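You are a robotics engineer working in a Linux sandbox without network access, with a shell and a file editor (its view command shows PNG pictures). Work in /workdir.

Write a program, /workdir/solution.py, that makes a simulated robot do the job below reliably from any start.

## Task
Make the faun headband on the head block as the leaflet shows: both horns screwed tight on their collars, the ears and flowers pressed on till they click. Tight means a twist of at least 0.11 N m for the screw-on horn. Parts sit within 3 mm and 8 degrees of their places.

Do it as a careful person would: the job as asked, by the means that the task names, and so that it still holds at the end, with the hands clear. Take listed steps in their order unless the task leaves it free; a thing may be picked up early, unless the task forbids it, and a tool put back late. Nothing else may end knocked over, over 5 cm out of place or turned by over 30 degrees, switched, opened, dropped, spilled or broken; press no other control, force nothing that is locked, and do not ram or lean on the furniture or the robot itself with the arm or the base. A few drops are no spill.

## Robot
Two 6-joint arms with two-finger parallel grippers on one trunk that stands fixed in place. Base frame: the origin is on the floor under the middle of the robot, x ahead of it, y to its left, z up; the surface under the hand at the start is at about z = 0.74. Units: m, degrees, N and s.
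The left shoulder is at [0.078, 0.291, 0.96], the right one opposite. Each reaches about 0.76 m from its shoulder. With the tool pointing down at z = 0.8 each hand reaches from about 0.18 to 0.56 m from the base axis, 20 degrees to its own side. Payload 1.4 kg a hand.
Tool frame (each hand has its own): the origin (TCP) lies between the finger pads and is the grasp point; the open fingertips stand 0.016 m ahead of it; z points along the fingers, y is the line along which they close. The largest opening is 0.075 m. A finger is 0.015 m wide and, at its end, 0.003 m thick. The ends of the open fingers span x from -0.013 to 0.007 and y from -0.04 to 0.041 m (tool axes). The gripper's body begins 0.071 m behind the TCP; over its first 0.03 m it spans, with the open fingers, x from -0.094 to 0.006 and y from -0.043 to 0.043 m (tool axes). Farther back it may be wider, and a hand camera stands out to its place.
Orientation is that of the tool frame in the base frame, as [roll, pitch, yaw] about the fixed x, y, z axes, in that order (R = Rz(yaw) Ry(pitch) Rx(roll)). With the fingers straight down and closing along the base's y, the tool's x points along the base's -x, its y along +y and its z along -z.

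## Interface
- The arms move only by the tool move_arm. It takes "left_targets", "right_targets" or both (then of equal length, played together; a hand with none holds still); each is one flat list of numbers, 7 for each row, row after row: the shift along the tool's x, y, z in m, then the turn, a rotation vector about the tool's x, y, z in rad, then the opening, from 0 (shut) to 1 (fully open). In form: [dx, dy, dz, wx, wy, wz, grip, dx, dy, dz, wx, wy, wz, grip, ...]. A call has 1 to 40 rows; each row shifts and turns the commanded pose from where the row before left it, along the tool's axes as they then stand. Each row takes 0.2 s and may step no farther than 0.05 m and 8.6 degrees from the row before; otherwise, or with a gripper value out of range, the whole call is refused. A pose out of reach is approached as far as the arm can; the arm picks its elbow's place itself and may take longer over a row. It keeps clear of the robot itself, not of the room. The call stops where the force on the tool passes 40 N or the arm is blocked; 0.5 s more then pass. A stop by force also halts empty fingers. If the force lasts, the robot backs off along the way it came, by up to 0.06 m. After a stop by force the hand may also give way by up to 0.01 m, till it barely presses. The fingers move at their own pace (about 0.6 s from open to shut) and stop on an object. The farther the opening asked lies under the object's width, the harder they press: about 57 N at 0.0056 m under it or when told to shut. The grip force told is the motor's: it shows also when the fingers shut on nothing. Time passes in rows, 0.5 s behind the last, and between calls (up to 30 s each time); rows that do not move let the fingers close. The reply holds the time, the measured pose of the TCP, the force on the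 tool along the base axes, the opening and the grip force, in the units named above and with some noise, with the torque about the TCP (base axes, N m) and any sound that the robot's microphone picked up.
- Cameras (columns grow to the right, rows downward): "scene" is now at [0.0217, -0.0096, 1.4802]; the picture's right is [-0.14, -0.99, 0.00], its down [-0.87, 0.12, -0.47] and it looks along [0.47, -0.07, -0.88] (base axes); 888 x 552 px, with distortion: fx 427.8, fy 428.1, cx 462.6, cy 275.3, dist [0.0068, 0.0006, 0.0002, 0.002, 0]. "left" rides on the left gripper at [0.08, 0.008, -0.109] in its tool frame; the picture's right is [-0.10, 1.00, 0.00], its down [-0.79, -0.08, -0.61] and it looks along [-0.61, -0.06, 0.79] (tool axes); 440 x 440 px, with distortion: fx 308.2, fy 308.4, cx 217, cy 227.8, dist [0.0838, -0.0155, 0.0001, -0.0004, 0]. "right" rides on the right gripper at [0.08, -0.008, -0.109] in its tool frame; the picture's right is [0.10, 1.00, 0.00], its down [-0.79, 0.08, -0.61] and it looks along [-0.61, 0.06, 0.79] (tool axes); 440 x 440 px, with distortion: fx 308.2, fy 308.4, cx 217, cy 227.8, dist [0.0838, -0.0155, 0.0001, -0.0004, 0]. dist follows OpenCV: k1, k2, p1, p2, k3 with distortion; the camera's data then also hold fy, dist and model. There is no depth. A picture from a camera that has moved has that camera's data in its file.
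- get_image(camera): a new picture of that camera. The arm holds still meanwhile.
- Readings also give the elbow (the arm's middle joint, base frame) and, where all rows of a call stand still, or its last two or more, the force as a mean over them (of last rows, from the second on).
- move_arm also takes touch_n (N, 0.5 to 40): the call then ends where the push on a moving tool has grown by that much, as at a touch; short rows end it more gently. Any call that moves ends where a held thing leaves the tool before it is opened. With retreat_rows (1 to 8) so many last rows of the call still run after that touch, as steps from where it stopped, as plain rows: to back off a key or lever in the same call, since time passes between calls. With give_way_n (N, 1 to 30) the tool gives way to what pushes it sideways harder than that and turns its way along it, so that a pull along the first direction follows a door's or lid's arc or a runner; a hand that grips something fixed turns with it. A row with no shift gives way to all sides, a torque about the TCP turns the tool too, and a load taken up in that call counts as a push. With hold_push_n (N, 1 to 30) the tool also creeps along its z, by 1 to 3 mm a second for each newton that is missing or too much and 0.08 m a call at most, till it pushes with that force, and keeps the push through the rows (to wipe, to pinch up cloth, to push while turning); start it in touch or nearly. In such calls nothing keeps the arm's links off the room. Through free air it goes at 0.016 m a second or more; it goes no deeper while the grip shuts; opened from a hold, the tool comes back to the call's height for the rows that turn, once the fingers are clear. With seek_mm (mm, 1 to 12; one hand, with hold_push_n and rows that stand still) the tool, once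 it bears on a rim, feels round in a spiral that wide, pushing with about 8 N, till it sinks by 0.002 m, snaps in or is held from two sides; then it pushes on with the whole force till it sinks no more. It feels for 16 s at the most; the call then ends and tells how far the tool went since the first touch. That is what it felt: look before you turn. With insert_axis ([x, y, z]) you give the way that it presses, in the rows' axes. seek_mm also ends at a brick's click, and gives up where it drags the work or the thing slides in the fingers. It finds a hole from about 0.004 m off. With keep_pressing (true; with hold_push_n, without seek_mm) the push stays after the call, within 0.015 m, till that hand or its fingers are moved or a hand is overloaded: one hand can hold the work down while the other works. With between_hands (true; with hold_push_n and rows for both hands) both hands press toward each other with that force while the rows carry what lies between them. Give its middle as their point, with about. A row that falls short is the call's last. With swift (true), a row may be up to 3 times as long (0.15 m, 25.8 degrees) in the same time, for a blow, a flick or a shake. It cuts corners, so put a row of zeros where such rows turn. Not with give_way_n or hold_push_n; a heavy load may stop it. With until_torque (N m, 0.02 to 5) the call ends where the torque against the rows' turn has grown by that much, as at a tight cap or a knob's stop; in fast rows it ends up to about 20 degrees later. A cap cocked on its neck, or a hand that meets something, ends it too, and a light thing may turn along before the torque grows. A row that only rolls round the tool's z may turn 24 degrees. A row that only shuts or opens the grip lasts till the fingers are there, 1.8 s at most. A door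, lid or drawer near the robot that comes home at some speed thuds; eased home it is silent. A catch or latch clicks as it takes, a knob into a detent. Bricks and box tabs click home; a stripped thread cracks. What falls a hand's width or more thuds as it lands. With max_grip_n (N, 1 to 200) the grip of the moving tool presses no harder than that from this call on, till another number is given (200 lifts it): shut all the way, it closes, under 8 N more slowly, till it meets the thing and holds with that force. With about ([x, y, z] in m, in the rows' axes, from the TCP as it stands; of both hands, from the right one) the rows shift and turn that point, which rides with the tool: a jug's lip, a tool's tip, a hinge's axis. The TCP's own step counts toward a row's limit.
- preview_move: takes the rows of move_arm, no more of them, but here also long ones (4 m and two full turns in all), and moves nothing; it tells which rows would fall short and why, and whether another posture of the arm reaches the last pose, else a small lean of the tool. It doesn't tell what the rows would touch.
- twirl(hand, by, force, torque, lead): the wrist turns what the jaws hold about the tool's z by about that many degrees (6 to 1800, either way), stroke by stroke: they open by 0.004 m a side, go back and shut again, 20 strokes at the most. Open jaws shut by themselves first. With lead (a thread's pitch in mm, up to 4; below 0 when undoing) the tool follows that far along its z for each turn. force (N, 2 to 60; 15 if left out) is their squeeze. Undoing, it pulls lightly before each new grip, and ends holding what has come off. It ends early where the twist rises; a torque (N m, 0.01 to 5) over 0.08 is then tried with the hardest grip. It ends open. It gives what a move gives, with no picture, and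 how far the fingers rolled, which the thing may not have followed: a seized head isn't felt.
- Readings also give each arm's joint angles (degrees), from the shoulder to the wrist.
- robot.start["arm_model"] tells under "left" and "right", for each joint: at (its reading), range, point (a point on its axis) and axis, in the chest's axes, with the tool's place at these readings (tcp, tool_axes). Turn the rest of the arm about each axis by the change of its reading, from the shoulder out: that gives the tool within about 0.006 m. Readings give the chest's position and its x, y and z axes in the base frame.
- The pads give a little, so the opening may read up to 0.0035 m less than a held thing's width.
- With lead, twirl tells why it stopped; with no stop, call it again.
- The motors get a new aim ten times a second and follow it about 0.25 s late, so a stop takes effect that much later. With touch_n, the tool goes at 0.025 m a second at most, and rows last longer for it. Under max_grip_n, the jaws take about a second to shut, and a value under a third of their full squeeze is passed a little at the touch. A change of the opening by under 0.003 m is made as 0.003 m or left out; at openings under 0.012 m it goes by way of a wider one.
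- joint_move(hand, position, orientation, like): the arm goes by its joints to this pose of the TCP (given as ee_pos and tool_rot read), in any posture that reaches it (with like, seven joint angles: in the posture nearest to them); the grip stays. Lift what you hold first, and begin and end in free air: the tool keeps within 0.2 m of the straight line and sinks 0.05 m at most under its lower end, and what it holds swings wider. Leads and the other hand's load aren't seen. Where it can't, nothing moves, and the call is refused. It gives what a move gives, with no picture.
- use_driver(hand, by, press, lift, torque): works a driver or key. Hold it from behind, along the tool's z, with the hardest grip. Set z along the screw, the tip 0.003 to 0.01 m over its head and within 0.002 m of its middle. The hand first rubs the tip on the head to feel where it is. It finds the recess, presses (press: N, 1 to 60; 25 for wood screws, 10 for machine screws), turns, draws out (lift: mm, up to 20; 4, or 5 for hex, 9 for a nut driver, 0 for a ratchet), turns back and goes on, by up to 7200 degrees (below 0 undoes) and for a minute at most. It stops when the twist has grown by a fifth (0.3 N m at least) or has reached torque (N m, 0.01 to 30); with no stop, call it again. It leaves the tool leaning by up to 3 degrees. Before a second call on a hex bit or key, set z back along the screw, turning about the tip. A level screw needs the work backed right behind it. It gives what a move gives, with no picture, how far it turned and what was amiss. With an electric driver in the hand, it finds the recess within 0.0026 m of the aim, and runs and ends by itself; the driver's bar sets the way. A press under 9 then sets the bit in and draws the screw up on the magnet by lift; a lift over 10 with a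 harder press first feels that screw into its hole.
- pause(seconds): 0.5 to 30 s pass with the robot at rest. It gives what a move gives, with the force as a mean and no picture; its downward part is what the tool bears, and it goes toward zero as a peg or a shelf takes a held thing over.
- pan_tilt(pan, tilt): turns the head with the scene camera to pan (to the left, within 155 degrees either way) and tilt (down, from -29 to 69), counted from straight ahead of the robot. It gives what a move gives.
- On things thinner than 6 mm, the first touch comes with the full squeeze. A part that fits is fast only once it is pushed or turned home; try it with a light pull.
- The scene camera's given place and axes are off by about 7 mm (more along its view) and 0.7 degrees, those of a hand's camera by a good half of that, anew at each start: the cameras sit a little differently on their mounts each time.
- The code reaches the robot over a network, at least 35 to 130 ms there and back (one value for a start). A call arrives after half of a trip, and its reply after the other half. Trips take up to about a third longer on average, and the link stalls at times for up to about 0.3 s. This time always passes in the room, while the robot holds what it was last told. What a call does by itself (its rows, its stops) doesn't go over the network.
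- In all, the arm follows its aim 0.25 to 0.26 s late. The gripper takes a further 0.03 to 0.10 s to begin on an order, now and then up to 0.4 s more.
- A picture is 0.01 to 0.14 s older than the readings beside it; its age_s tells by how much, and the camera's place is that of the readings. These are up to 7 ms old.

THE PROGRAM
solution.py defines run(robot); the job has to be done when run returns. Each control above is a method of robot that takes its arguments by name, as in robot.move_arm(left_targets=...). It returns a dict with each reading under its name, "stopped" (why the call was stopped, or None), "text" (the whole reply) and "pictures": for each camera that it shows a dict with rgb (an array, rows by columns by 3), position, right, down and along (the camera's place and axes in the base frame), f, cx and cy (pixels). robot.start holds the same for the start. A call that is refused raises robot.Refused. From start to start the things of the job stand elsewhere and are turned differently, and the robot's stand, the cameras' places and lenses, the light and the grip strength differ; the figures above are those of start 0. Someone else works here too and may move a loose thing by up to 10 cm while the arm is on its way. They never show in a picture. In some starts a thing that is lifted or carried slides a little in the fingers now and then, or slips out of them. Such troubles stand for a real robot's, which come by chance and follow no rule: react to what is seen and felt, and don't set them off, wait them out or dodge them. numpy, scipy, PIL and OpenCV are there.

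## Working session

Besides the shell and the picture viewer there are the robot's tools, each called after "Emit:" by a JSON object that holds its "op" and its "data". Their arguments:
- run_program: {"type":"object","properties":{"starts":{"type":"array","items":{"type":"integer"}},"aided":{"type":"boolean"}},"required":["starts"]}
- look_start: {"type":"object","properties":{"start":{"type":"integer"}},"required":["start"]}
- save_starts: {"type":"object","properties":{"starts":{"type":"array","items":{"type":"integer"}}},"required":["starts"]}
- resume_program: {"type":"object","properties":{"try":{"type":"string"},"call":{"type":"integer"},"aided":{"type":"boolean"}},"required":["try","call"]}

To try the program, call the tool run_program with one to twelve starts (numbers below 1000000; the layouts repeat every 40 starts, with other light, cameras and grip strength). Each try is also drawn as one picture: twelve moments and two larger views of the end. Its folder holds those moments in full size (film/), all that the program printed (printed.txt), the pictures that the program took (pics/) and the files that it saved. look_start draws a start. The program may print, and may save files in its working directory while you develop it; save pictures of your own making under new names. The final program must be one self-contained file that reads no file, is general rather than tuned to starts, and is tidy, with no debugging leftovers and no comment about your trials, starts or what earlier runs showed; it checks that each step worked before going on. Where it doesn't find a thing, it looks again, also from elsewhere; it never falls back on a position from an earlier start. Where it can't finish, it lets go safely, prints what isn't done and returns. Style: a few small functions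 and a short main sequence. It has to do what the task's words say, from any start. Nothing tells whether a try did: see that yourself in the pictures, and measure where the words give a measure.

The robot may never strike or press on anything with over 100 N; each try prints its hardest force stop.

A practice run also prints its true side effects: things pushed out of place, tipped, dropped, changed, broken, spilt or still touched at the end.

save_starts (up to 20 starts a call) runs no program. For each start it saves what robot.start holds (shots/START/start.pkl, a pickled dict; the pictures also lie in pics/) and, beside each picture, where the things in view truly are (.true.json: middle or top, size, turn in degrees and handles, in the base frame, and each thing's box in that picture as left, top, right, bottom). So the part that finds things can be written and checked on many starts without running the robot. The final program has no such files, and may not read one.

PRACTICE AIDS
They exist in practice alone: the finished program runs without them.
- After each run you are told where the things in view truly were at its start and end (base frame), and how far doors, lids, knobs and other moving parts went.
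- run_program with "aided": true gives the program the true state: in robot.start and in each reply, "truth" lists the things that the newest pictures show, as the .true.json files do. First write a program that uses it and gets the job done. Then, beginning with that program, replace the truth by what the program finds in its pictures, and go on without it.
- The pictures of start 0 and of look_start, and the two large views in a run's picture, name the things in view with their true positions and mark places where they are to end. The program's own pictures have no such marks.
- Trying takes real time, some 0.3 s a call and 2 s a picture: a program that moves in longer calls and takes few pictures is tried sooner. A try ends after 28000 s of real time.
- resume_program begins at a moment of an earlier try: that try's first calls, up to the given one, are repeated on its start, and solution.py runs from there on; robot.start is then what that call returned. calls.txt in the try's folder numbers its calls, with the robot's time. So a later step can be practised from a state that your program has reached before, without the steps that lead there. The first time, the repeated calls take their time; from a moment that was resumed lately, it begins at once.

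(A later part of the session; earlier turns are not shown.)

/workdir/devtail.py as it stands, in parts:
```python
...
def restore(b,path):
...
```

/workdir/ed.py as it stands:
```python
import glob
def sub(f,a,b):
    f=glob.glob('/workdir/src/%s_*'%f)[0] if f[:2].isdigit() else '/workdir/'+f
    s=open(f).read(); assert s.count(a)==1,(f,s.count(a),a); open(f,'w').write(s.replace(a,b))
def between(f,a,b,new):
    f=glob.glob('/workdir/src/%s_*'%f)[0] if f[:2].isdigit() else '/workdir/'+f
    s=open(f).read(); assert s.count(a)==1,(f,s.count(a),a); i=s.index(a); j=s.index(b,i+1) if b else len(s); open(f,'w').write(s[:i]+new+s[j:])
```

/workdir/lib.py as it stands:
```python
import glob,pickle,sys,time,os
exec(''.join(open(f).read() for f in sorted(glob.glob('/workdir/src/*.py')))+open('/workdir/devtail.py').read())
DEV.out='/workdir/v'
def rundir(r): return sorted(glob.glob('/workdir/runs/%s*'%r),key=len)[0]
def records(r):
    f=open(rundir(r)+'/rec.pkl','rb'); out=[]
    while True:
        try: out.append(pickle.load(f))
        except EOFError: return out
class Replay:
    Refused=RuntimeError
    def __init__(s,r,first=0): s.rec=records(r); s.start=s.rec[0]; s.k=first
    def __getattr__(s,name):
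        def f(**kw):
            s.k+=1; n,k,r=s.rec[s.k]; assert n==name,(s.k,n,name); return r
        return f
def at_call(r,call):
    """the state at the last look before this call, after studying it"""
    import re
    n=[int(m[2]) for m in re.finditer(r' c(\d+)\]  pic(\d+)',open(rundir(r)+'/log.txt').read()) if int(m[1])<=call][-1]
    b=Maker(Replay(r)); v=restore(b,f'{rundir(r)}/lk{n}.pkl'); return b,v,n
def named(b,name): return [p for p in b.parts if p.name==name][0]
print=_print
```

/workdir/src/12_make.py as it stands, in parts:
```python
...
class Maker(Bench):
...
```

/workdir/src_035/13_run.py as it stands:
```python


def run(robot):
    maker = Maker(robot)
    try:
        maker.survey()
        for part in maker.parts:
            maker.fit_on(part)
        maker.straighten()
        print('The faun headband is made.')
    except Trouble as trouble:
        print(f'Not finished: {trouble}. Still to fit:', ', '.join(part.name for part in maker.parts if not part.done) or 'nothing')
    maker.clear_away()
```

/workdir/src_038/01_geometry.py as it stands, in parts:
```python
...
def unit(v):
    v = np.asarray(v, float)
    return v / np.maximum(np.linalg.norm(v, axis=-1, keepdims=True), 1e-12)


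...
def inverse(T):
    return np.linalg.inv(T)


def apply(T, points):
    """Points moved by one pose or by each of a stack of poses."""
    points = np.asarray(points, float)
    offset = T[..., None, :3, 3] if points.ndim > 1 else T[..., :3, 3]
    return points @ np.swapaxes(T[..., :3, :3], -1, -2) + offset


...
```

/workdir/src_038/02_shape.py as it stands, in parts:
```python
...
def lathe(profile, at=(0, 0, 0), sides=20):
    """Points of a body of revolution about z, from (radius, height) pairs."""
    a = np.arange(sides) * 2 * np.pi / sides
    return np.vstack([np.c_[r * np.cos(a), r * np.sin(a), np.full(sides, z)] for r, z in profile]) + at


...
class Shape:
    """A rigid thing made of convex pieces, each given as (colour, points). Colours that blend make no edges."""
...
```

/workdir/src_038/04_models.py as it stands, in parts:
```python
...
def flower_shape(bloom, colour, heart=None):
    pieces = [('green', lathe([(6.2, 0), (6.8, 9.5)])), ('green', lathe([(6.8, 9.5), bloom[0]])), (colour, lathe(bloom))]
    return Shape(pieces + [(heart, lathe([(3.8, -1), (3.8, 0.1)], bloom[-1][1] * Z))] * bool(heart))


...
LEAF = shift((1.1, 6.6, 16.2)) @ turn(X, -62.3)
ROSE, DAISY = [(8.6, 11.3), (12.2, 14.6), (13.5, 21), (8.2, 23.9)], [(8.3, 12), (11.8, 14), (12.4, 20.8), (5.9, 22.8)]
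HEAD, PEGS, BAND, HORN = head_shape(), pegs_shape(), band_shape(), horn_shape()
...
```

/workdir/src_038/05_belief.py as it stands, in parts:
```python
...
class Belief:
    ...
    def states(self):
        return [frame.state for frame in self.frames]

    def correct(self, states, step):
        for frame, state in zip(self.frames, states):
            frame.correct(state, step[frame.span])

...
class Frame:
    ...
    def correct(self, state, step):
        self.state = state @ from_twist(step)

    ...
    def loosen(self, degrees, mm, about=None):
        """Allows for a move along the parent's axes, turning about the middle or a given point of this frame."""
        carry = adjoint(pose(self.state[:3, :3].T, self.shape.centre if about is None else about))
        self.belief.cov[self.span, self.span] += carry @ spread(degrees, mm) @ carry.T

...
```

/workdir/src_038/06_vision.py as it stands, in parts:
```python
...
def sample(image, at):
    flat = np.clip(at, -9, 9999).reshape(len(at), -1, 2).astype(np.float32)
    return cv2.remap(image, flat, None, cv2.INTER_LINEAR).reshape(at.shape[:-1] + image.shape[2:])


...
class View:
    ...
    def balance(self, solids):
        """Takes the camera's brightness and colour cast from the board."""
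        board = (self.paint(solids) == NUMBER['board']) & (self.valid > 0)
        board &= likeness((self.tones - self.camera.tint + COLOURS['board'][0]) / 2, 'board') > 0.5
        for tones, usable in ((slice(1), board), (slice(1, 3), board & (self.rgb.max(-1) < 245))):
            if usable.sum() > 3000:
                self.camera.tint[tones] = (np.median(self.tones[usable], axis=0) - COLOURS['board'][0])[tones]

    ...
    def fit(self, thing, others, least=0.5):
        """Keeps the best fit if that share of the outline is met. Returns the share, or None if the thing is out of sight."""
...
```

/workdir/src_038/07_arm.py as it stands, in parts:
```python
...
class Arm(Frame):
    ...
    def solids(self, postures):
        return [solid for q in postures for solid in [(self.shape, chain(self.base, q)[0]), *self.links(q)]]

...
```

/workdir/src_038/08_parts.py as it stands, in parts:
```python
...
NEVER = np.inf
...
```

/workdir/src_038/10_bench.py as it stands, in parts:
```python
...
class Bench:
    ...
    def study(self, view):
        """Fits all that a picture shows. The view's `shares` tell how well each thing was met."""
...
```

View /tmp/a.png

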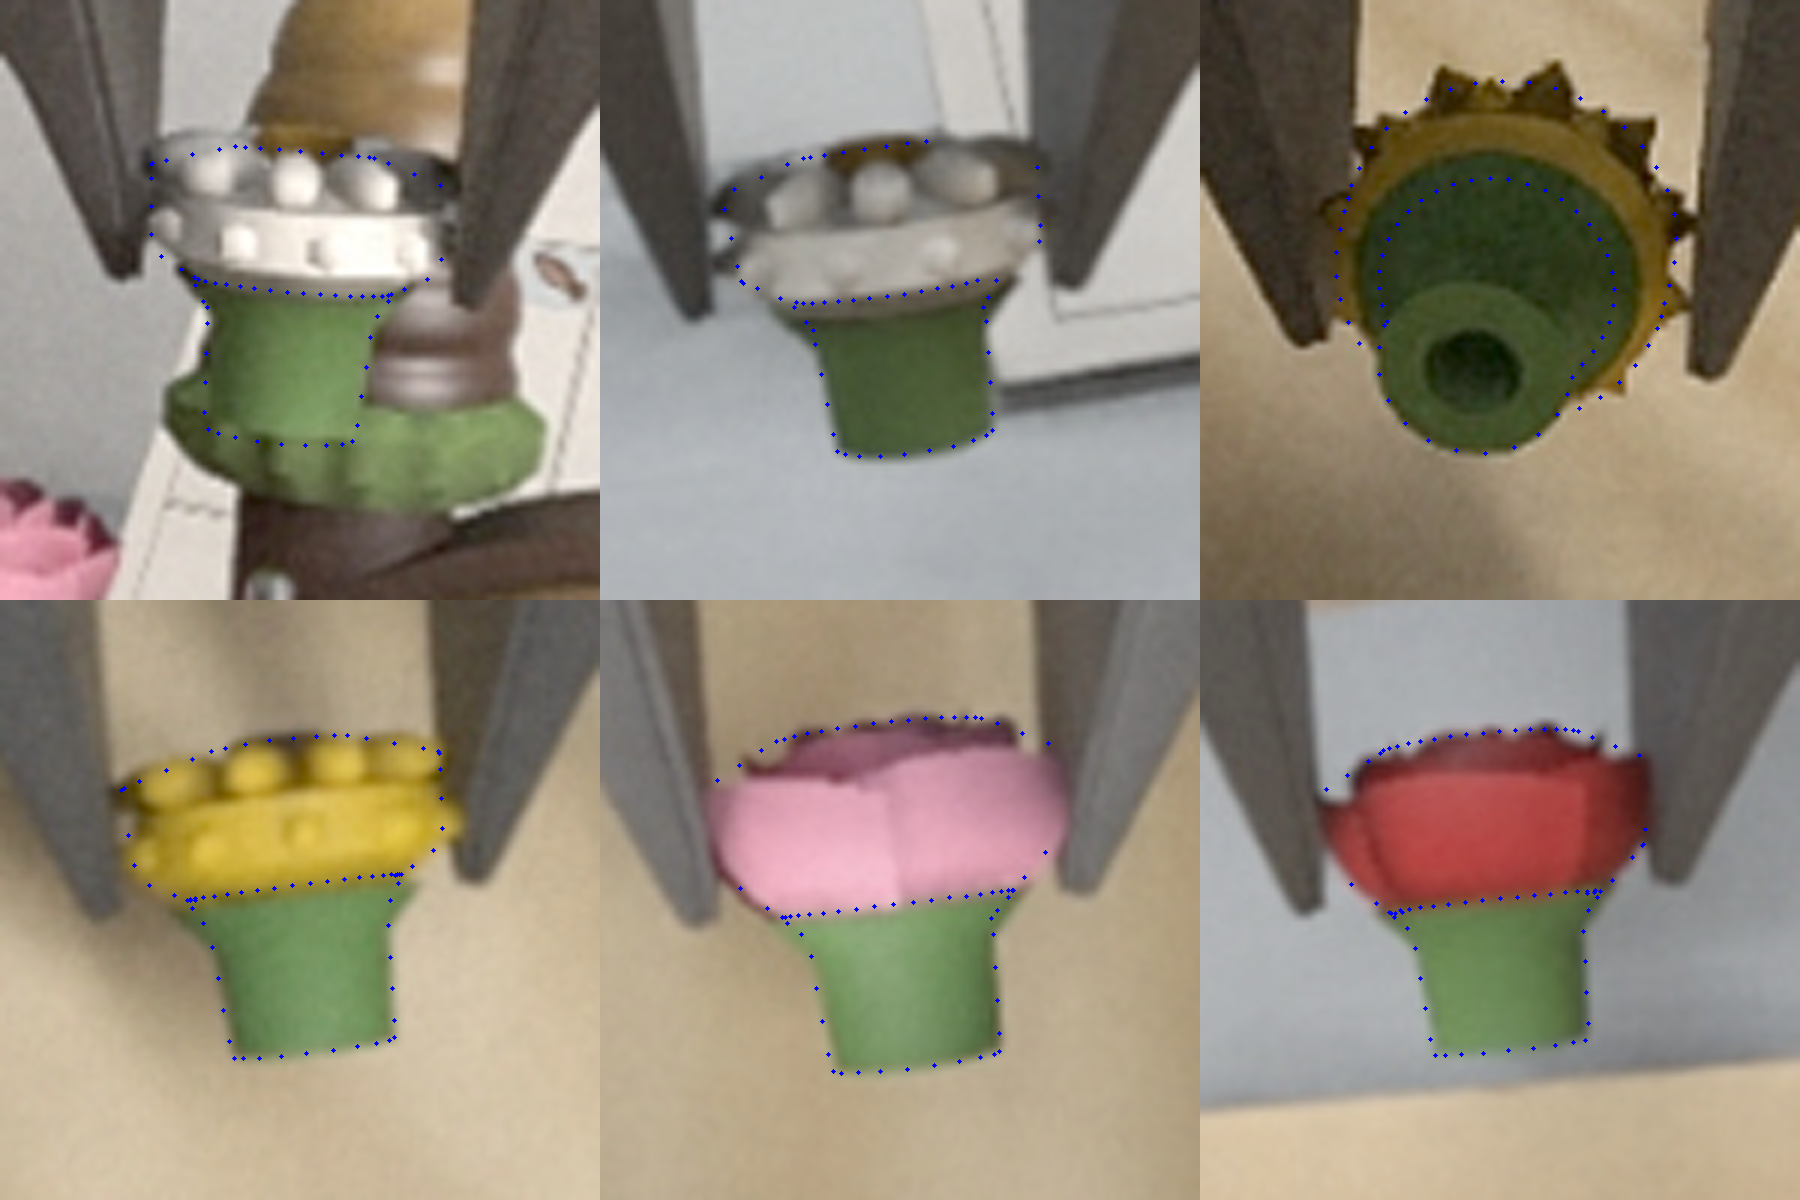

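```bash
cd /workdir; cat > d4.py <<'E'
exec(open('lib.py').read())
import re,random
random.seed(1)
which=sys.argv[1]
nouns={'D':[('daisy','[LR]daisy','white','gold'),('sunflower','sunflower','yellow','root')],'R':[('pink rose','[LR]pink rose','pink',None),('red rose','red rose','red',None)]}[which]
data=[]
b=Maker(Replay('038_start55'))
for d in sorted(glob.glob('runs/038_*'))+['runs/032_start31']:
    log=open(d+'/log.txt').read()
    for noun,tag,col,heart in nouns:
        ms=[m for m in re.finditer(r' pic(\d+) (left|right) .*?('+tag+r'):(\d\.\d+)',log) if float(m[4])>=0.5]
        for m in random.sample(ms,min(len(ms),25)):
            v=restore(b,f'{d}/lk{m[1]}.pkl')
            p=[p for p in b.parts if p.noun==noun][m[3][0]=='R']
            ray=apply(inverse(p.pose),v.eye); el=np.degrees(np.arcsin(unit(ray)[2]))
            if p.found and np.linalg.norm(ray)<260: data.append((f'{d}/lk{m[1]}.pkl',p.name,el,col,heart))
bins=[-90,-15,12,30,90]
sel=[]
for lo,hi in zip(bins,bins[1:]):
    g=[x for x in data if lo<=x[2]<hi]; print(lo,hi,len(g)); sel+=random.sample(g,min(len(g),22))
base={'D':DAISY,'R':ROSE}[which]
C={'D':[((6.8,9.5),(8.3,12)),((6.7,8),(9.9,12)),((6.7,7),(9.9,12)),((6.7,8),(9.9,12.5)),((6.7,8),(9.6,11.6))],
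   'R':[((6.8,9.5),(8.6,11.3)),((6.7,8),(9.9,12)),((6.7,7),(9.9,12)),((6.7,8),(9.5,11.5)),((6.7,7.5),(9.2,11.3))]}[which]
res=[]
shapes={}
for path,name,el,col,heart in sel:
    row=[]
    for neck,ring in C:
        v=restore(b,path); p=named(b,name); v.balance(b.solids())
        if (col,neck,ring) not in shapes:
            bloom=[ring,*base[1:]]
            shapes[col,neck,ring]=Shape([('green', lathe([(6.2, 0), neck])), ('green', lathe([neck, bloom[0]])), (col, lathe(bloom))]+[(heart, lathe([(3.8, -1), (3.8, 0.1)], bloom[-1][1] * Z))] * bool(heart))
        if not row:
            b.study(v); st,cov=b.belief.states(),b.belief.cov.copy()
        b.belief.cov=cov.copy(); b.belief.correct(st,np.zeros(len(cov)))
        p.shape=shapes[col,neck,ring]; p.loosen(1.5,0.6); T=p.pose
        s=v.fit(p,b.solids(p),0.3) or 0
        row.append((s,(inverse(T)@p.pose)[2,3]))
    res.append(row)
res=np.array(res); el=np.array([x[2] for x in sel])
for k,c in enumerate(C):
    print(c,[ (round(res[(el>=lo)&(el<hi),k,0].mean(),3).item(),round(res[(el>=lo)&(el<hi),k,1].mean(),2).item()) for lo,hi in zip(bins,bins[1:])])
E
export OMP_NUM_THREADS=1; (python d4.py D > /tmp/D.txt 2>&1 &  python d4.py R > /tmp/R.txt 2>&1; wait); cat /tmp/D.txt /tmp/R.txt
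```

```text
-90 -15 12
-15 12 51
12 30 167
30 90 147
((6.8, 9.5), (8.3, 12)) [(0.575, 0.01), (0.671, 0.07), (0.769, 0.06), (0.726, 0.02)]
((6.7, 8), (9.9, 12)) [(0.665, -0.1), (0.67, 0.09), (0.812, 0.2), (0.724, 0.07)]
((6.7, 7), (9.9, 12)) [(0.664, -0.13), (0.687, 0.12), (0.812, 0.22), (0.725, 0.08)]
((6.7, 8), (9.9, 12.5)) [(0.663, -0.11), (0.684, 0.01), (0.794, 0.1), (0.719, 0.03)]
((6.7, 8), (9.6, 11.6)) [(0.619, -0.12), (0.672, 0.12), (0.793, 0.24), (0.723, 0.09)]
-90 -15 5
-15 12 43
12 30 221
30 90 176
((6.8, 9.5), (8.6, 11.3)) [(0.786, -0.03), (0.786, 0.17), (0.792, -0.16), (0.866, 0.0)]
((6.7, 8), (9.9, 12)) [(0.782, -0.17), (0.771, 0.1), (0.799, -0.17), (0.87, 0.02)]
((6.7, 7), (9.9, 12)) [(0.825, -0.17), (0.758, 0.11), (0.791, -0.17), (0.868, 0.03)]
((6.7, 8), (9.5, 11.5)) [(0.786, -0.11), (0.794, 0.19), (0.799, -0.08), (0.869, 0.05)]
((6.7, 7.5), (9.2, 11.3)) [(0.794, -0.06), (0.795, 0.23), (0.802, 0.0), (0.871, 0.05)]
```

```bash
cd /workdir; cat src/11_plan.py src/13_run.py
```

```text
# ---------------------------------------------------------------- choosing grasps

Leg = namedtuple('Leg', 'arm grasp end where')


def apart(tools, tool):
    """How far the hand has to move between tool poses."""
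    corners = box((-60, -40, -60), (20, 40, 0))
    return np.linalg.norm(apply(tools, corners) - apply(tool, corners), axis=-1).mean(-1)


class Planner:
    """Finds the cheapest chain of grasps that takes a part to its seat, by way of the table or the other hand."""

    def __init__(self, bench, part, grasps=None):
        self.bench, self.part, self.grasps = bench, part, grasps or part.kind.grasps
        self.space = bench.space(part, *bench.arms)

    def costs(self, T, rise=LIFT, extra=0.0, space=None):
        """For each arm and grasp, the cost of taking or leaving the part at a pose."""
        tools = T @ self.grasps.tools
        costs = np.zeros((2, 1)) + self.grasps.risks + extra
        for tool in self.part.tried:
            costs += (6 - apart(tools, tool) / 15).clip(0)
        for arm, cost in zip(self.bench.arms, costs):
            slack, gaps = np.full(len(cost), 90.0), np.full(len(cost), 7.0)
            for up, back, spare in ((0, 0, SPARE), (0, 12, SPARE), (0, BACK, SPARE), (rise, 0, 3)):
                left = np.flatnonzero(cost < NEVER)
                q = posture(arm.base, shift(up * Z) @ tools[left] @ shift(-back * Z))
                slack[left] = np.minimum(slack[left], arm.slack(q))
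                q, left = q[slack[left] > 2], left[slack[left] > 2]
                clear = (space or self.space).clearance(arm, q, opened(self.grasps.widths[left], spare), enough=7, skim=5)
                gaps[left] = np.minimum(gaps[left], clear)
                cost[(gaps < 0.3) | (slack <= 2)] = NEVER
            cost += 8 / (gaps.clip(0) + 0.7) + 150 / slack.clip(2) ** 2
        return costs

    def seats(self):
        """The poses in which the part may be set on, and their costs. A horn needs room for its first turn."""
        part = self.part
        seats = [part.seat @ turn(Z, yaw) for yaw in (range(0, 360, 15) if part.kind.turns or part.shape is HORN else [0])]
        costs = np.array([self.costs(part.host.pose @ seat, part.stem + 15, self.grasps.fitting) for seat in seats])
        if part.shape is HORN:
            costs = np.maximum.reduce([np.roll(costs, k, 0) for k in range(3)])
            costs[1:] = NEVER
        return seats, costs

    def spots(self):
        """Two free points of the board on either side."""
        for side in (1, -1):
            spots = apply(self.bench.board.pose, [(x, y * side, 0) for x in range(-100, 41, 20) for y in range(140, 381, 20)])
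            free = self.space.tree.query(spots)[0].clip(None, min(self.part.shape.radius, 70) + 15)
            inward = np.linalg.norm(spots[:, :2] - (370, 150 * side), axis=1)
            for _ in range(2):
                spot = spots[(free - inward / 15).argmax()]
                free[np.linalg.norm(spots - spot, axis=1) < 70] = 0
                yield spot

    def rests(self):
        """Poses in which the part may be set down and stays as it is set."""
        part = self.part
        downs = [-Z, part.down] if part.shape is HORN else part.kind.downs[:part.kind.steady]
        for spot, down in itertools.product(self.spots(), downs):
            for T in part.kind.lying(down, spot, 30):
                feet = apply(inverse(self.bench.board.pose) @ T, part.shape.points)
                gap = self.space.tree.query(apply(T, part.shape.skin[::5]), distance_upper_bound=6)[0].min()
                if gap > 6 and (abs(feet[feet[:, 2] < 4, :2]) < BOARD_HALF - 3).all():
                    yield T

    def refuge(self):
        """The lowest pose in which a badly held part can be left on the board."""
        part, arm = self.part, self.part.parent
        turned = GAZES @ part.state
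        centres, lowest = apply(turned, part.shape.centre), apply(turned, part.shape.points)[..., 2].min(1)
        turned[:, :3, 3] -= np.c_[centres[:, :2], lowest]
        places = np.concatenate([shift(spot) @ turned for spot in self.spots()])
        q = posture(arm.base, places @ inverse(part.state))
        free = (arm.slack(q) > 15) & (self.space.clearance(arm, q, arm.opening + SPARE) > 1)
        if not free.any():
            raise Trouble('it cannot be set down')
        return places[free][apply(places[free], part.shape.centre)[:, 2].argmin()]

    def touch(self, extra=0.0):
        """The arm and the grasp that suit the part best where it is."""
        costs = self.costs(self.part.pose, 10, extra)
        if not (costs < NEVER).any():
            raise Trouble('no hand reaches it')
        a, g = np.unravel_index(costs.argmin(), costs.shape)
        return self.bench.arms[a], self.grasps.tools[g], self.grasps.widths[g]

    def first_grasp(self):
        try:
            arm, g, *_ = self.plan()[0]
        except Trouble:
            if self.part.parent in self.bench.arms:
                raise
            return Planner(self.bench, self.part, self.part.kind.askew).touch()
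        return arm, self.grasps.tools[g], self.grasps.widths[g]

    def is_hemmed_in(self):
        """Whether hardly a grasp would be left to the part, where it lies, once the parts before it are fitted."""
        bench, part, band = self.bench, self.part, self.bench.head.pose @ self.bench.band.seat
        fitted = [(BAND, band), *((other.shape, band @ other.seat) for other in bench.parts[1:bench.parts.index(part)])]
        space = Space(bench.board.pose, bench.solids(*bench.parts, *bench.arms) + fitted)
        return (self.costs(part.pose, space=space).min() == NEVER
                and Planner(bench, part, part.kind.askew).costs(part.pose, 10, space=space).min() > 18)

    def shoves(self):
        """The ways to push or drag the part along the table: cost, arm, tool pose, direction and the force on its back."""
        part, board = self.part, self.bench.board.pose
        skin = apply(part.pose, part.shape.skin[::len(part.shape.skin) // 2500 + 1]) - part.centre
        back = skin[skin[:, 2] > np.where(distances(skin[:, :2], skin[:, :2]) < 4, skin[:, 2], 0).max(1) - 1.2]
        for way in all_round(45) @ board[:3, :3].T:
            end, in_line = part.centre + SHOVE * way, skin[abs(skin @ np.cross(way, Z)) < 10]
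            now, then = abs(apply(inverse(board), [part.centre, end])[:, :2])
            blocked = self.space.gap(skin[None] + end + 4 * Z, np.zeros(len(skin)), 2, 1)[0] < 1
            if blocked or (then > np.maximum(now + 1, BOARD_HALF)).any():
                continue
            cost = min(self.costs(shift(SHOVE * way) @ part.pose).min(), 30) + np.linalg.norm(then - (0, 230)) / 5
            for points, force in (([((in_line @ way).min() - 8) * way - 2 * Z], 0), (back * (0.8, 0.8, 1) + 3 * Z, 7)):
                with suppress(Trouble):
                    yield cost + force * (1 + len(part.tried) / 6), *self.sweep(points, way), way, force

    def sweep(self, points, way, count=20000):
        """The arm and the tool pose with which the shut fingertips get along a way, from one of some points about the middle."""
        part, dice = self.part, np.random.default_rng(len(self.part.tried))
        points = dice.choice(points, count)
        tips = touches(part.centre + points, dice.uniform((0, 15, 0), (360, 55, 360), (count, 3)))
        tips = tips._replace(tools=inverse(part.pose) @ tips.tools, risks=np.linalg.norm((points + 4 * way)[:, :2], axis=1) / 3)
        fitting = Planner(self.bench, part, tips).costs(part.pose, 10).min(0).argsort()[:2000]
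        mover = Planner(self.bench, part, part.kind.unhindered(zip(*(column[fitting] for column in tips))))
        return mover.touch(sum(mover.costs(shift(far * way) @ part.pose, 10) for far in (16, 32, SHOVE + 8)))[:2]

    def meetings(self):
        """Poses in the air in which the part may pass from hand to hand. A flower needs that only if it is upside down."""
        if self.part.kind.turns and self.part.pose[2, 2] > -0.5:
            return []
        x, y, z = self.bench.board.pose[:3, 3]
        at = np.clip(x, 370, 440), y - np.copysign(130, y), z + 230
        return [pose(R, at - R @ self.part.shape.centre) for R in Rotation.random(250, random_state=0).as_matrix()]

    def regrasps(self, totals, stations):
        """For each station the costs after passing it, and for each grasp the one before."""
        for T, costs, where in stations:
            arrive = totals + costs
            if where == 'table':
                yield arrive.min() + costs + 3, np.broadcast_to(arrive.argmin(), totals.shape), T, where
            for giver, cost in enumerate(arrive if where == 'air' else []):
                held = np.flatnonzero(cost < NEVER)
                if len(held):
                    passed = cost[held, None] + self.part.kind.crowding[held]
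                    reached = passed.min(0) + costs + 8
                    reached[giver] = NEVER
                    yield reached, np.tile(held[passed.argmin(0)] + giver * len(cost), (2, 1)), T, where

    def beginnings(self, keep):
        """The costs of the first grasps: the present one if it is kept, else any new one."""
        part, holds = self.part, np.array([self.part.parent is arm for arm in self.bench.arms])
        if keep:
            grasp = (apart(self.grasps.tools, inverse(part.state)) + abs(self.grasps.widths - part.parent.opening)).argmin()
            self.grasps = self.grasps._replace(tools=self.grasps.tools.copy())
            self.grasps.tools[grasp] = inverse(part.state)
            return np.where(np.outer(holds, np.arange(len(self.grasps.tools)) == grasp), 0, NEVER)
        if holds.any():
            return self.costs(part.pose, 0, np.where(holds, NEVER, 0)[:, None], self.bench.space(part, part.parent.other))
        return self.costs(part.pose)

    def plan(self, keep=False):
        """The legs of the best way."""
        arms, totals, (seats, endings) = self.bench.arms, self.beginnings(keep), self.seats()
        ways, best, stations = np.full(totals.shape, None), (NEVER, []), None
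        for count in range(4):
            seat, a, g = np.unravel_index((totals + endings).argmin(), endings.shape)
            if totals[a, g] + endings[seat, a, g] < best[0]:
                best = totals[a, g] + endings[seat, a, g], [*(ways[a, g] or []), Leg(arms[a], g, seats[seat], 'seat')]
            if best[0] < endings.min() + 10 + 8 * count or count == 3:
                break
            stations = stations or [*[(T, self.costs(T), 'table') for T in self.rests()],
                                    *[(T, self.costs(T, 0), 'air') for T in self.meetings()]]
            before = ways.copy()
            for reached, source, T, where in list(self.regrasps(totals, stations)):
                for a, g in np.argwhere(reached < totals):
                    came = np.unravel_index(source[a, g], totals.shape)
                    ways[a, g] = [*(before[came] or []), Leg(arms[came[0]], came[1], T, where)]
                totals = np.minimum(totals, reached)
        if not best[1]:
            raise Trouble('no grasp takes it to its seat')
        return best[1]


def run(robot):
    maker = Maker(robot)
    try:
        maker.survey()
        maker.make_room()
        for part in maker.parts:
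            maker.fit_on(part)
        maker.straighten()
        print('The faun headband is made.')
    except Trouble as trouble:
        print(f'Not finished: {trouble}. Still to fit:', ', '.join(part.name for part in maker.parts if not part.done) or 'nothing')
    maker.clear_away()
```

```bash
cd /workdir; cat src/12_make.py
```

```text
# ---------------------------------------------------------------- handling the parts

LIGHT_GRIP, FIRM_GRIP, TURNING_GAP = 10, 48, 48


class Maker(Bench):
    def approach(self, arm, part, tool, opening):
        self.go(arm, part.pose @ tool @ shift(-BACK * Z), opening)
        if not self.look(arm.camera).shows(part) and part.parent is self.board:
            raise Trouble('it is not where it was')
        arm.settle(part.pose @ tool @ shift(-BACK * Z), PAD, 4, 4, 2)
        arm.line(part.pose @ tool @ shift(-3 * Z))
        self.look(arm.camera)
        arm.settle(part.pose @ tool, PAD, (1, 1, 0.7), 2, 5)

    def pinch(self, arm, part, tool, width, force):
        self.approach(arm, part, tool, width + SPARE)
        arm.heard = ''
        arm.fingers(0, force)
        if not max(width - 7, 1) < arm.opening < width + 5:
            self.let_go(arm, width)
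            raise Trouble('the fingers missed it')

    def grab(self, part, arm, tool, width):
        """Takes a part from the table or from the other hand."""
        giver = part.parent
        self.pinch(arm, part, tool, width, part.kind.squeeze)
        part.go_with(arm, tool)
        part.presses = 0
        if giver is arm.other:
            self.let_go(giver)
            arm.line(arm.pose @ shift(-BACK * Z))
            self.park(giver)
        else:
            self.lift(arm, part)
        self.check_hold(arm, part)

    def pick_up(self, part):
        """Takes a part that lies about, or else shoves it to a roomier place."""
        self.inspect(part)
        try:
            grasp = Planner(self, part).first_grasp()
        except Trouble:
            if shoves := list(Planner(self, part).shoves()):
                self.shove(part, *min(shoves, key=lambda shove: shove[0])[1:])
            raise
        self.grab(part, *grasp)

    def shove(self, part, arm, tool, way, force):
        self.approach(arm, part, tool, 0)
        arm.line(shift((SHOVE + 8) * way) @ arm.pose, 0.1, -force * Z)
        part.put(self.board, shift(0.7 * SHOVE * way) @ part.pose, 10, 10)
        arm.line(shift(5 * Z - 5 * way) @ arm.pose @ shift(-BACK * Z))

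    def lift(self, arm, part):
        """Lifts a part, away from the table's edge where there is room for that."""
        inward = np.clip(-BOARD_HALF[0] - apply(inverse(self.board.pose), part.centre)[0], 0, LIFT) * X
        raised = shift(LIFT * Z) @ arm.pose
        roomy = self.space(arm, part).clearance(arm, posture(arm.base, shift(inward) @ raised)[None], arm.opening)[0] > 7
        arm.line(shift(inward * roomy) @ raised)

    def let_go(self, arm, width=None):
        arm.fingers((width or arm.opening + 1.5) + SPARE)
        arm.line(arm.pose @ shift(-BACK * Z))

    def check_hold(self, arm, part):
        if arm.opening < 1:
            raise Trouble('it slipped out of the fingers')
        part.slide()
        self.look(arm.camera)

    def carry(self, arm, part):
        """Takes a held part to its seat, or to where it is gripped anew."""
        try:
            *_, end, where = Planner(self, part).plan(keep=True)[0]
        except Trouble:
            end, where = Planner(self, part).refuge(), 'table'
        {'seat': self.set_on, 'table': self.set_down, 'air': self.pass_on}[where](arm, part, end)

    def pass_on(self, arm, part, place):
        """Hands a part over, or sets it down if the other hand finds no hold on it."""
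        self.go(arm, place @ inverse(part.state))
        self.check_hold(arm, part)
        self.peer(part.centre, [arm.camera.pose[:3, 3]], subject=part, busy=[arm.q])
        try:
            grasp = Planner(self, part).first_grasp()
        except Trouble:
            self.set_down(arm, part, Planner(self, part).refuge())
        else:
            self.grab(part, *grasp)

    def set_down(self, arm, part, place):
        self.go(arm, shift(LIFT * Z) @ place @ inverse(part.state))
        self.check_hold(arm, part)
        arm.line(shift(-Z) @ place @ inverse(part.state), 0.15)
        part.ride_on(self.board)
        part.loosen(6, 2)
        part.tried.append(arm.pose)
        self.let_go(arm)

    def set_on(self, arm, part, seat):
        self.lower(arm, part, seat)
        if part.shape is HORN:
            self.first_turn(arm, part)
        self.leave(arm, part)

    def leave(self, arm, part):
        part.done = arm.clicked and bool(part.kind.top)
        part.ride_on(part.host)
        self.let_go(arm)
        part.done |= self.is_home(part) and not part.kind.proud

    def lower(self, arm, part, seat):
        """Lowers the held part onto its pin while the other hand watches, after a miss from another side."""
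        def above(rise):
            return part.host.pose @ shift(rise * Z) @ seat @ inverse(part.state)
        self.go(arm, above(part.stem + 15))
        self.check_hold(arm, part)
        tip = apply(part.host.pose @ seat, CROWN + 25 * Z if part is self.band else part.stem * Z)
        later = posture(arm.base, np.array([above(0), above(0) @ shift(-BACK * Z)]))
        eyes = [arm.camera.pose[:3, 3]]
        for attempt, aside in enumerate((0, -1.2, 1.2, 0, -2, 2)):
            if attempt in (0, 1, 3):
                eyes.append(self.peer(tip + 3 * attempt * Z, eyes, subject=part, busy=[arm.q, *later]).eye)
            arm.line(above(part.stem + 4), 0.15)
            for _ in range(3):
                self.look_with_both()
                before = arm.q
                if arm.settle(shift(aside * X) @ above(part.stem + 2), part.state[:3, 3]) and before is arm.q:
                    break
            if part.kind.top or attempt and part is not self.band:
                arm.push(part.state[:3, 3], 3 * self.footward(part, part.stem * Z), 56, -6.5 * Z, 2.3)
            if not part.kind.top:
                arm.line(above(part.kind.proud - 1), 0.08)
            if self.coax(arm, part):
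                return
            arm.line(shift(6 * Z) @ arm.pose, 0.15)
            arm.line(above(part.stem + 8), 0.15)
            self.jostle()
            self.check_hold(arm, part)
        raise Trouble('it does not go onto its pin')

    def has_gone_on(self, part):
        self.jostle()
        part.slide(0.5)
        self.look_with_both()
        return part.on_pin

    def coax(self, arm, part):
        """Tells whether a lowered part is on its pin. A flower that may be is pressed; an ear that is not quite is stirred on."""
        on = self.has_gone_on(part)
        if not part.kind.top:
            return on
        aside, height = np.linalg.norm(part.offset[:2, 3]), part.offset[2, 3]
        if part.kind.turns and aside < 4.5 and height < part.stem - 2:
            self.press(arm, part, 14, 19)
        elif not on and aside < 6.5 and height < part.stem - 1:
            self.press(arm, part)
        else:
            return arm.clicked or on
        return arm.clicked or self.has_gone_on(part)

    def footward(self, part, point):
        """The way from a point over a seat to the band's feet. Pushed along it, the band stays upright."""
        at = apply(self.band.offset @ part.seat, point)
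        return self.head.pose[:3, :3] @ unit(at.clip((-8, -70, 0), (8, 70, 0)) - at)

    def press(self, arm, part, *forces):
        """Stirs a held part lightly toward its pin, then pushes harder and harder till there is a click."""
        own, way = apply(part.state, 10 * Z), self.footward(part, 10 * Z)
        with suppress(Trouble):
            if not arm.clicked:
                arm.push(own, 3 * way, 20, -np.r_[part.offset[:2, 3].clip(-3, 3), 3], 2)
            for force in forces:
                if not arm.clicked:
                    arm.push(own, force * way)

    def press_anew(self, flower):
        """Takes hold again of a flower that has righted itself on its pin, and presses it."""
        arm, tool, width = Planner(self, flower).touch(flower.kind.grasps.fitting)
        flower.put(self.band, self.band.pose @ flower.seat @ turn(Z, yaw_of(flower.offset)) @ shift(1.7 * Z), 0.7, 0.5)
        self.pinch(arm, flower, tool, width, flower.kind.squeeze)
        flower.go_with(arm, tool)
        flower.tried.append(arm.pose)
        self.press(arm, flower, 14, 19, 25)
        if not (arm.clicked or self.has_gone_on(flower)):
            raise Trouble('it has come off its pin')
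        self.leave(arm, flower)

    def poke(self, ear):
        """Presses an ear home with the shut fingertips, clear of its leaf. They draw it upright, since it clicks only so."""
        top, inward = ear.kind.top * Z, shift(-2.2 * np.sign(ear.seat[1, 3]) * Y)
        grasps = ear.kind.unhindered(zip(*touches(top, itertools.product(range(0, 360, 15), (15, 30, 45, 55), range(-90, 91, 30)))))
        arm, tool, _ = Planner(self, ear, grasps._replace(tools=inward @ grasps.tools)).touch()
        self.go(arm, ear.pose @ shift(10 * Z) @ tool @ shift(-15 * Z), 0)
        self.look(arm.camera)
        arm.line(ear.pose @ shift(3 * Z) @ tool)
        self.look(arm.camera)
        arm.settle(ear.pose @ shift(2 * Z) @ tool, PAD, 1, 3, 5)
        own, way, arm.heard = apply(inverse(arm.pose) @ ear.pose, top + 2 * Z), unit(self.footward(ear, top) - 2 * Z), ''
        arm.line(shift(-3.5 * Z) @ arm.pose, 0.08)
        with suppress(Trouble):
            for force in (3, 14, 3, 17, 3, 22, 3, 28):
                aside = apply(self.band.pose @ ear.seat, top) - apply(arm.pose, own)
                if not arm.clicked and aside[2] < 4:
                    arm.push(own, force * way, 10, aside.clip(-3, 3) * (1, 1, 0))
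        ear.done = arm.clicked
        ear.tried.append(arm.pose)
        arm.line(ear.pose @ shift(10 * Z) @ tool @ shift(-15 * Z))
        self.is_home(ear)

    def upright(self, horn):
        """A horn's seat as it is when the band stands straight."""
        return self.band.pose @ turn(Y, -np.degrees(to_twist(self.band.offset)[1])) @ horn.seat

    def first_turn(self, arm, horn):
        """Starts the thread, so that the horn stays on when the fingers open."""
        self.park(arm.other)
        swings = np.array([turn(horn.pose[:3, 2], -degrees, horn.pose[:3, 3]) @ arm.pose for degrees in range(5, 91, 5)])
        free = np.minimum.accumulate(self.within_reach(arm, swings, self.space(arm, horn), 3))
        if free[0]:
            arm.follow(posture(arm.base, swings[free]), 0.6, -2 * Z)

    def within_reach(self, arm, tools, space, slack):
        """At which tool poses there is room for the hand to open and to draw back."""
        there, back = posture(arm.base, np.array([tools, tools @ shift(-BACK * Z)]))
        gaps = np.minimum(space.clearance(arm, there, TURNING_GAP), space.clearance(arm, back, TURNING_GAP))
        return (arm.slack(there) > slack) & (arm.slack(back) > 0) & (gaps > 3)

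    def arc(self, horn):
        """The arm and the tool poses, in the seat's frame, of the longest swing round a horn."""
        space, arcs = self.space(horn, *self.arms), []
        for arm, tilt in itertools.product(self.arms, (78, 84, 90)):
            tools = np.array([shift(19 * Z) @ downward(yaw, tilt) @ shift(-PAD) for yaw in range(130, -131, -5)])
            free = self.within_reach(arm, self.upright(horn) @ tools, space, 7)
            arcs += [(arm, tools[run[free[run]]]) for run in np.split(np.arange(len(tools)), np.flatnonzero(~free))]
        arm, tools = max(arcs, key=lambda arc: len(arc[1]))
        if len(tools) < 6:
            raise Trouble('there is no room to turn it')
        return arm, tools

    def straddle(self, arm, horn, tool):
        self.go(arm, self.band.pose @ horn.seat @ tool @ shift(-BACK * Z), TURNING_GAP)
        self.look(arm.camera)
        arm.line(self.band.pose @ horn.seat @ tool)
        self.look(arm.camera)

    def withstands(self, arm, horn, twist):
        """Turns a firmly held horn on, degree by degree. Tells whether it stood up to that twist, in N m."""
        start, (axis, at), before = arm.pose, horn.pose[:3, 2:].T, 0
        for degrees in range(1, 16):
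            arm.follow([posture(arm.base, turn(axis, -degrees, at) @ start)], 0.3, -Z)
            if before + arm.torque[2] >= 2 * twist:
                return True
            before = arm.torque[2]
        return False

    def stroke(self, arm, horn, tools, twist=0):
        """Swings a horn on with a light grip, or tries it with a twist. Tells whether it has proved tight."""
        arm.settle(self.band.pose @ horn.seat @ tools[0], PAD, 1.2, 2, 3)
        arm.fingers(0, FIRM_GRIP if twist else LIGHT_GRIP)
        if abs(arm.opening - 30) > 6:
            self.let_go(arm, TURNING_GAP - SPARE)
            self.is_home(horn)
            raise Trouble('the fingers missed it')
        path, start = posture(arm.base, self.upright(horn) @ tools), arm.pose
        if not twist:
            arm.follow(path[1:], 0.8, -3 * Z)
        elif self.withstands(arm, horn, twist):
            arm.send([arm.command(arm.q)])
            return True
        degrees = yaw_of(arm.pose @ inverse(start) @ turn(Z, 150)) - 150
        horn.state = horn.state @ turn(Z, degrees) @ shift(degrees / 360 * Z)
        horn.loosen((0.3, 0.3, 8), (0.2, 0.2, 0.3), np.zeros(3))
        self.jostle()
        arm.fingers(TURNING_GAP)
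        arm.follow(path[np.linalg.norm(path - arm.q, axis=1).argmin()::-1])
        return False

    def has_arrived(self, arm, horn):
        """Looks how far a horn has stayed behind the fingers, and whether it now stands as it is to end."""
        view, followed = View(self.picture(arm.camera), arm.camera), horn.state

        def share(lag):
            horn.state = followed @ turn(Z, lag)
            return view.fit(horn, self.solids(horn), NEVER) or 0
        low = horn.offset[2, 3] < 3.5
        shares = {lag: share(lag) - lag / 5000 for lag in (0, 20, 40, -yaw_of(horn.offset) % 360 * low)}
        if max(shares.values()) < 0.7:
            shares |= {lag: share(lag) - 0.1 for lag in range(60, 350, 25)}
        horn.state = followed @ turn(Z, max(shares, key=shares.get))
        self.study(view)
        return low and abs(yaw_of(horn.offset)) < 22

    def screw(self, horn):
        """Turns a horn down its thread, a millimetre a turn. The last swings end just past where it may get tight."""
        (arm, tools), stays, tight = self.arc(horn), 0, False
        self.straddle(arm, horn, tools[0])
        for _ in range(600 // len(tools) + 8):
            enough = int((yaw_of(horn.offset) + 25) % 360 + 30) // 5 if horn.offset[2, 3] < 2.5 else None
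            self.stroke(arm, horn, tools[:enough])
            stays = stays + 1 if self.has_arrived(arm, horn) else 0
            if tight := stays > 0 and self.stroke(arm, horn, tools, max(0.34 - 0.04 * stays, 0.2)):
                horn.put(self.band, self.band.pose @ horn.seat, (0.5, 0.5, 8), (0.3, 0.3, 1))
                break
        self.let_go(arm, TURNING_GAP - SPARE)
        horn.done = self.is_home(horn) and tight
        if not horn.done:
            raise Trouble('it does not get tight')

    def is_home(self, part):
        """Looks how a part sits, now that the hand is off it; in doubt, from other sides too."""
        part.loosen(2, 1.5)
        self.jostle()
        views = self.look_with_both()
        while len(views) < 4 and not (part.on_pin and any(view.shows(part) for view in views)):
            views.append(self.peer(part.centre, [view.eye for view in views], subject=part))
        if not part.done and not any(view.shows(part) for view in views):
            part.found = 0
        return bool(part.found and part.on_pin and part.offset[2, 3] < 2.5)

    def straighten(self):
        """Sets the band upright in its rests, by a horn."""
        band = self.band
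        for horn in [part for part in self.parts if part.shape is HORN] * 3:
            self.peer(band.centre, [self.peer(band.centre, subject=band).eye], subject=band)
            if np.linalg.norm(apply(band.offset, CROWN) - CROWN) < 2.5:
                return
            try:
                arm, tool, width = Planner(self, horn).touch()
                self.pinch(arm, horn, tool, width, LIGHT_GRIP)
                target = self.upright(horn) @ horn.offset @ tool
                arm.line(target, 0.1)
                arm.settle(target, PAD, tries=4)
                band.state = band.seat
                band.loosen((0.5, 3, 1), 0.5, np.zeros(3))
                self.let_go(arm)
            except Trouble:
                self.recover()
        raise Trouble('the headband does not stand straight')

    def advance(self, part):
        """Does the next thing that a part needs."""
        if not part.found:
            self.search(part)
        elif part.parent in self.arms:
            self.carry(part.parent, part)
        elif part.on_pin and part.shape is HORN:
            self.screw(part)
        elif part.on_pin and part.kind.top and part.presses < 2 and (part.kind.turns or abs(yaw_of(part.offset)) < 5):
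            part.presses += 1
            (self.press_anew if part.kind.turns else self.poke)(part)
        elif part.parent is self.board:
            self.pick_up(part)
        else:
            self.grab(part, *Planner(self, part).first_grasp())

    def recover(self):
        """Notes what the hands have lost, draws them out of tight places, and parks the empty ones."""
        for arm in self.arms:
            part = self.held(arm)
            if part and arm.opening < 1:
                part.ride_on(self.board)
                part.found, part = 0, None
            with suppress(Trouble):
                if part and (part.on_pin or arm.clicked):
                    self.leave(arm, part)
                elif part:
                    arm.line(shift(LIFT * Z) @ arm.pose)
                elif self.space(arm).clearance(arm, arm.q[None], arm.opening)[0] < 8:
                    self.let_go(arm)
        for arm in self.idle() * 2:
            with suppress(Trouble):
                self.park(arm)
        self.jostle()

    def work_on(self, part, till):
        """Advances a part, in spite of setbacks, till a condition holds. Tells whether it does."""
        setbacks = 0
        for _ in range(50):
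            if till() or setbacks > 15:
                break
            try:
                self.advance(part)
            except Trouble as trouble:
                print(f'{part.name}: {trouble}')
                part.tried += [self.target, *(arm.pose for arm in self.arms)]
                self.recover()
                setbacks += 1
        return till()

    def make_room(self):
        """Lays those parts on the board that would be hard to get at once the headband is in the way."""
        for part in self.parts[1:]:
            if part.found and Planner(self, part).is_hemmed_in():
                self.work_on(part, lambda: part.parent in self.arms)
                self.clear_away()

    def fit_on(self, part):
        if not self.work_on(part, lambda: part.done):
            raise Trouble(f'the {part.name} could not be fitted')

    def clear_away(self):
        """Sets down what the hands still hold and takes them out of the way."""
        for arm in self.arms * 3:
            try:
                if part := self.held(arm):
                    self.set_down(arm, part, Planner(self, part).refuge())
                self.park(arm)
            except Trouble:
                self.recover()
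```

```bash
cd /workdir; cat > /tmp/cnt.py <<'E'
exec(open('lib.py').read())
b=Maker(Replay('038_start55'))
for n in ('left daisy','red rose'):
    k=named(b,n).kind; w=k.grasps.widths
    print(n,{float(x):int((w==x).sum()) for x in set(w)},(k.crowding<NEVER).sum(),k.shape.centre,k.shape.radius)
E
export OMP_NUM_THREADS=1; python /tmp/cnt.py
python - <<'E'
exec(open('ed.py').read())
sub('04',"lathe([(6.2, 0), (6.8, 9.5)])), ('green', lathe([(6.8, 9.5), bloom[0]]))","lathe([(6.2, 0), (6.7, 7.5)])), ('green', lathe([(6.7, 7.5), bloom[0]]))")
sub('04',"[(8.6, 11.3), (12.2","[(9.5, 11.5), (12.2")
sub('04',"[(8.3, 12), (11.8","[(9.9, 12.3), (11.8")
E
python /tmp/cnt.py; python d1.py | tail -11; grep -B3 "PRINT.*inspect" runs/03[248]*/log.txt | grep -c PRINT; grep -B3 "PRINT.*inspect" runs/038_start58/log.txt | cut -c1-220
```

```text
left daisy {27.0: 576, 13.0: 144, 22.8: 48} 49320 [ 0.    0.   11.45] 15.530051513114826
red rose {27.0: 576, 13.0: 108, 23.9: 48} 39856 [ 0.    0.   11.95] 16.25276899485131
left daisy {27.0: 576, 13.0: 97, 22.8: 48} 36506 [ 0.    0.   11.45] 15.530051513114826
red rose {27.0: 576, 13.0: 86, 23.9: 48} 35068 [ 0.    0.   11.95] 16.25276899485131
[{'name': 'white daisy', 'centre': [0.616, 0.231, 0.752], 'size': [0.028, 0.028, 0.024], 'yaw': -34.0, 'tilt': 180, 'foot_top_z': [0.74, 0.765]}, {'name': 'white daisy', 'centre': [0.382, -0.253, 0.761], 'size': [0.028, 0.028, 0.024], 'yaw': 60.0, 'tilt': 0, 'foot_top_z': [0.749, 0.773]}]
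-0.01 [638.17 202.78 742.07] 0 -> 0.05 [637.75 202.41 746.26] 2
0.13 [621.67 222.28 754.84] 63 -> 0.1 [623.66 222.9  747.44] 59
0.12 [621.67 223.78 754.84] 63 -> 0.08 [624.15 224.74 747.48] 56
0.23 [621.67 222.28 756.52] 90 -> 0.17 [622.93 221.97 750.4 ] 107
0.22 [621.67 222.28 756.52] 90 -> 0.2 [622.95 222.18 750.48] 109
0.27 [623.17 217.78 750.42] 137 -> 0.29 [623.41 218.3  749.16] 158
0.27 [623.17 217.78 750.42] 137 -> 0.33 [623.05 218.42 748.98] 160
0.26 [621.67 217.78 755.57] 180 -> 0.37 [623.6  219.46 747.96] 177
mm/px 0.6105360201746026 [ 0.31 -0.01 -0.06]
mm/px 0.6283049473252454 [ 0.06 -0.01 -0.03]
27
[1547.8 c621]  pic168 right fix [-0.1 -0.1 -0.1 -0.9  0.3 -0.1] board:0.93 Lear:0.93 Rear:0.89 Rdaisy:0.65
[1552.8 c623]  pic169 right fix [-0.1  0.  -0.   0.1  0.2 -0.5] board:0.94 Lear:0.68 Rear:0.96 Rdaisy:0.58
[1552.8 c623]  adopt [] missing ['left ear'] top 0.37
[1552.8 c623] PRINT left ear: it is not where it was ['pick_up', 'inspect']
--
[1622.7 c649]  pic179 right fix [-0.   0.   0.   0.4 -0.  -0.5] board:0.95 Lear:0.20 Rear:0.95 Rdaisy:0.80
[1628.0 c651]  pic180 right fix [ 0.   0.   0.1  0.4  0.1 -0.6] head:0.97 board:0.94 Lear:0.22 Rear:0.89 Rpink rose:0.89 Rdaisy:0.57
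[1628.0 c651]  adopt [] missing ['left ear'] top 0.06
[1628.0 c651] PRINT left ear: it is not where it was ['pick_up', 'inspect']
```

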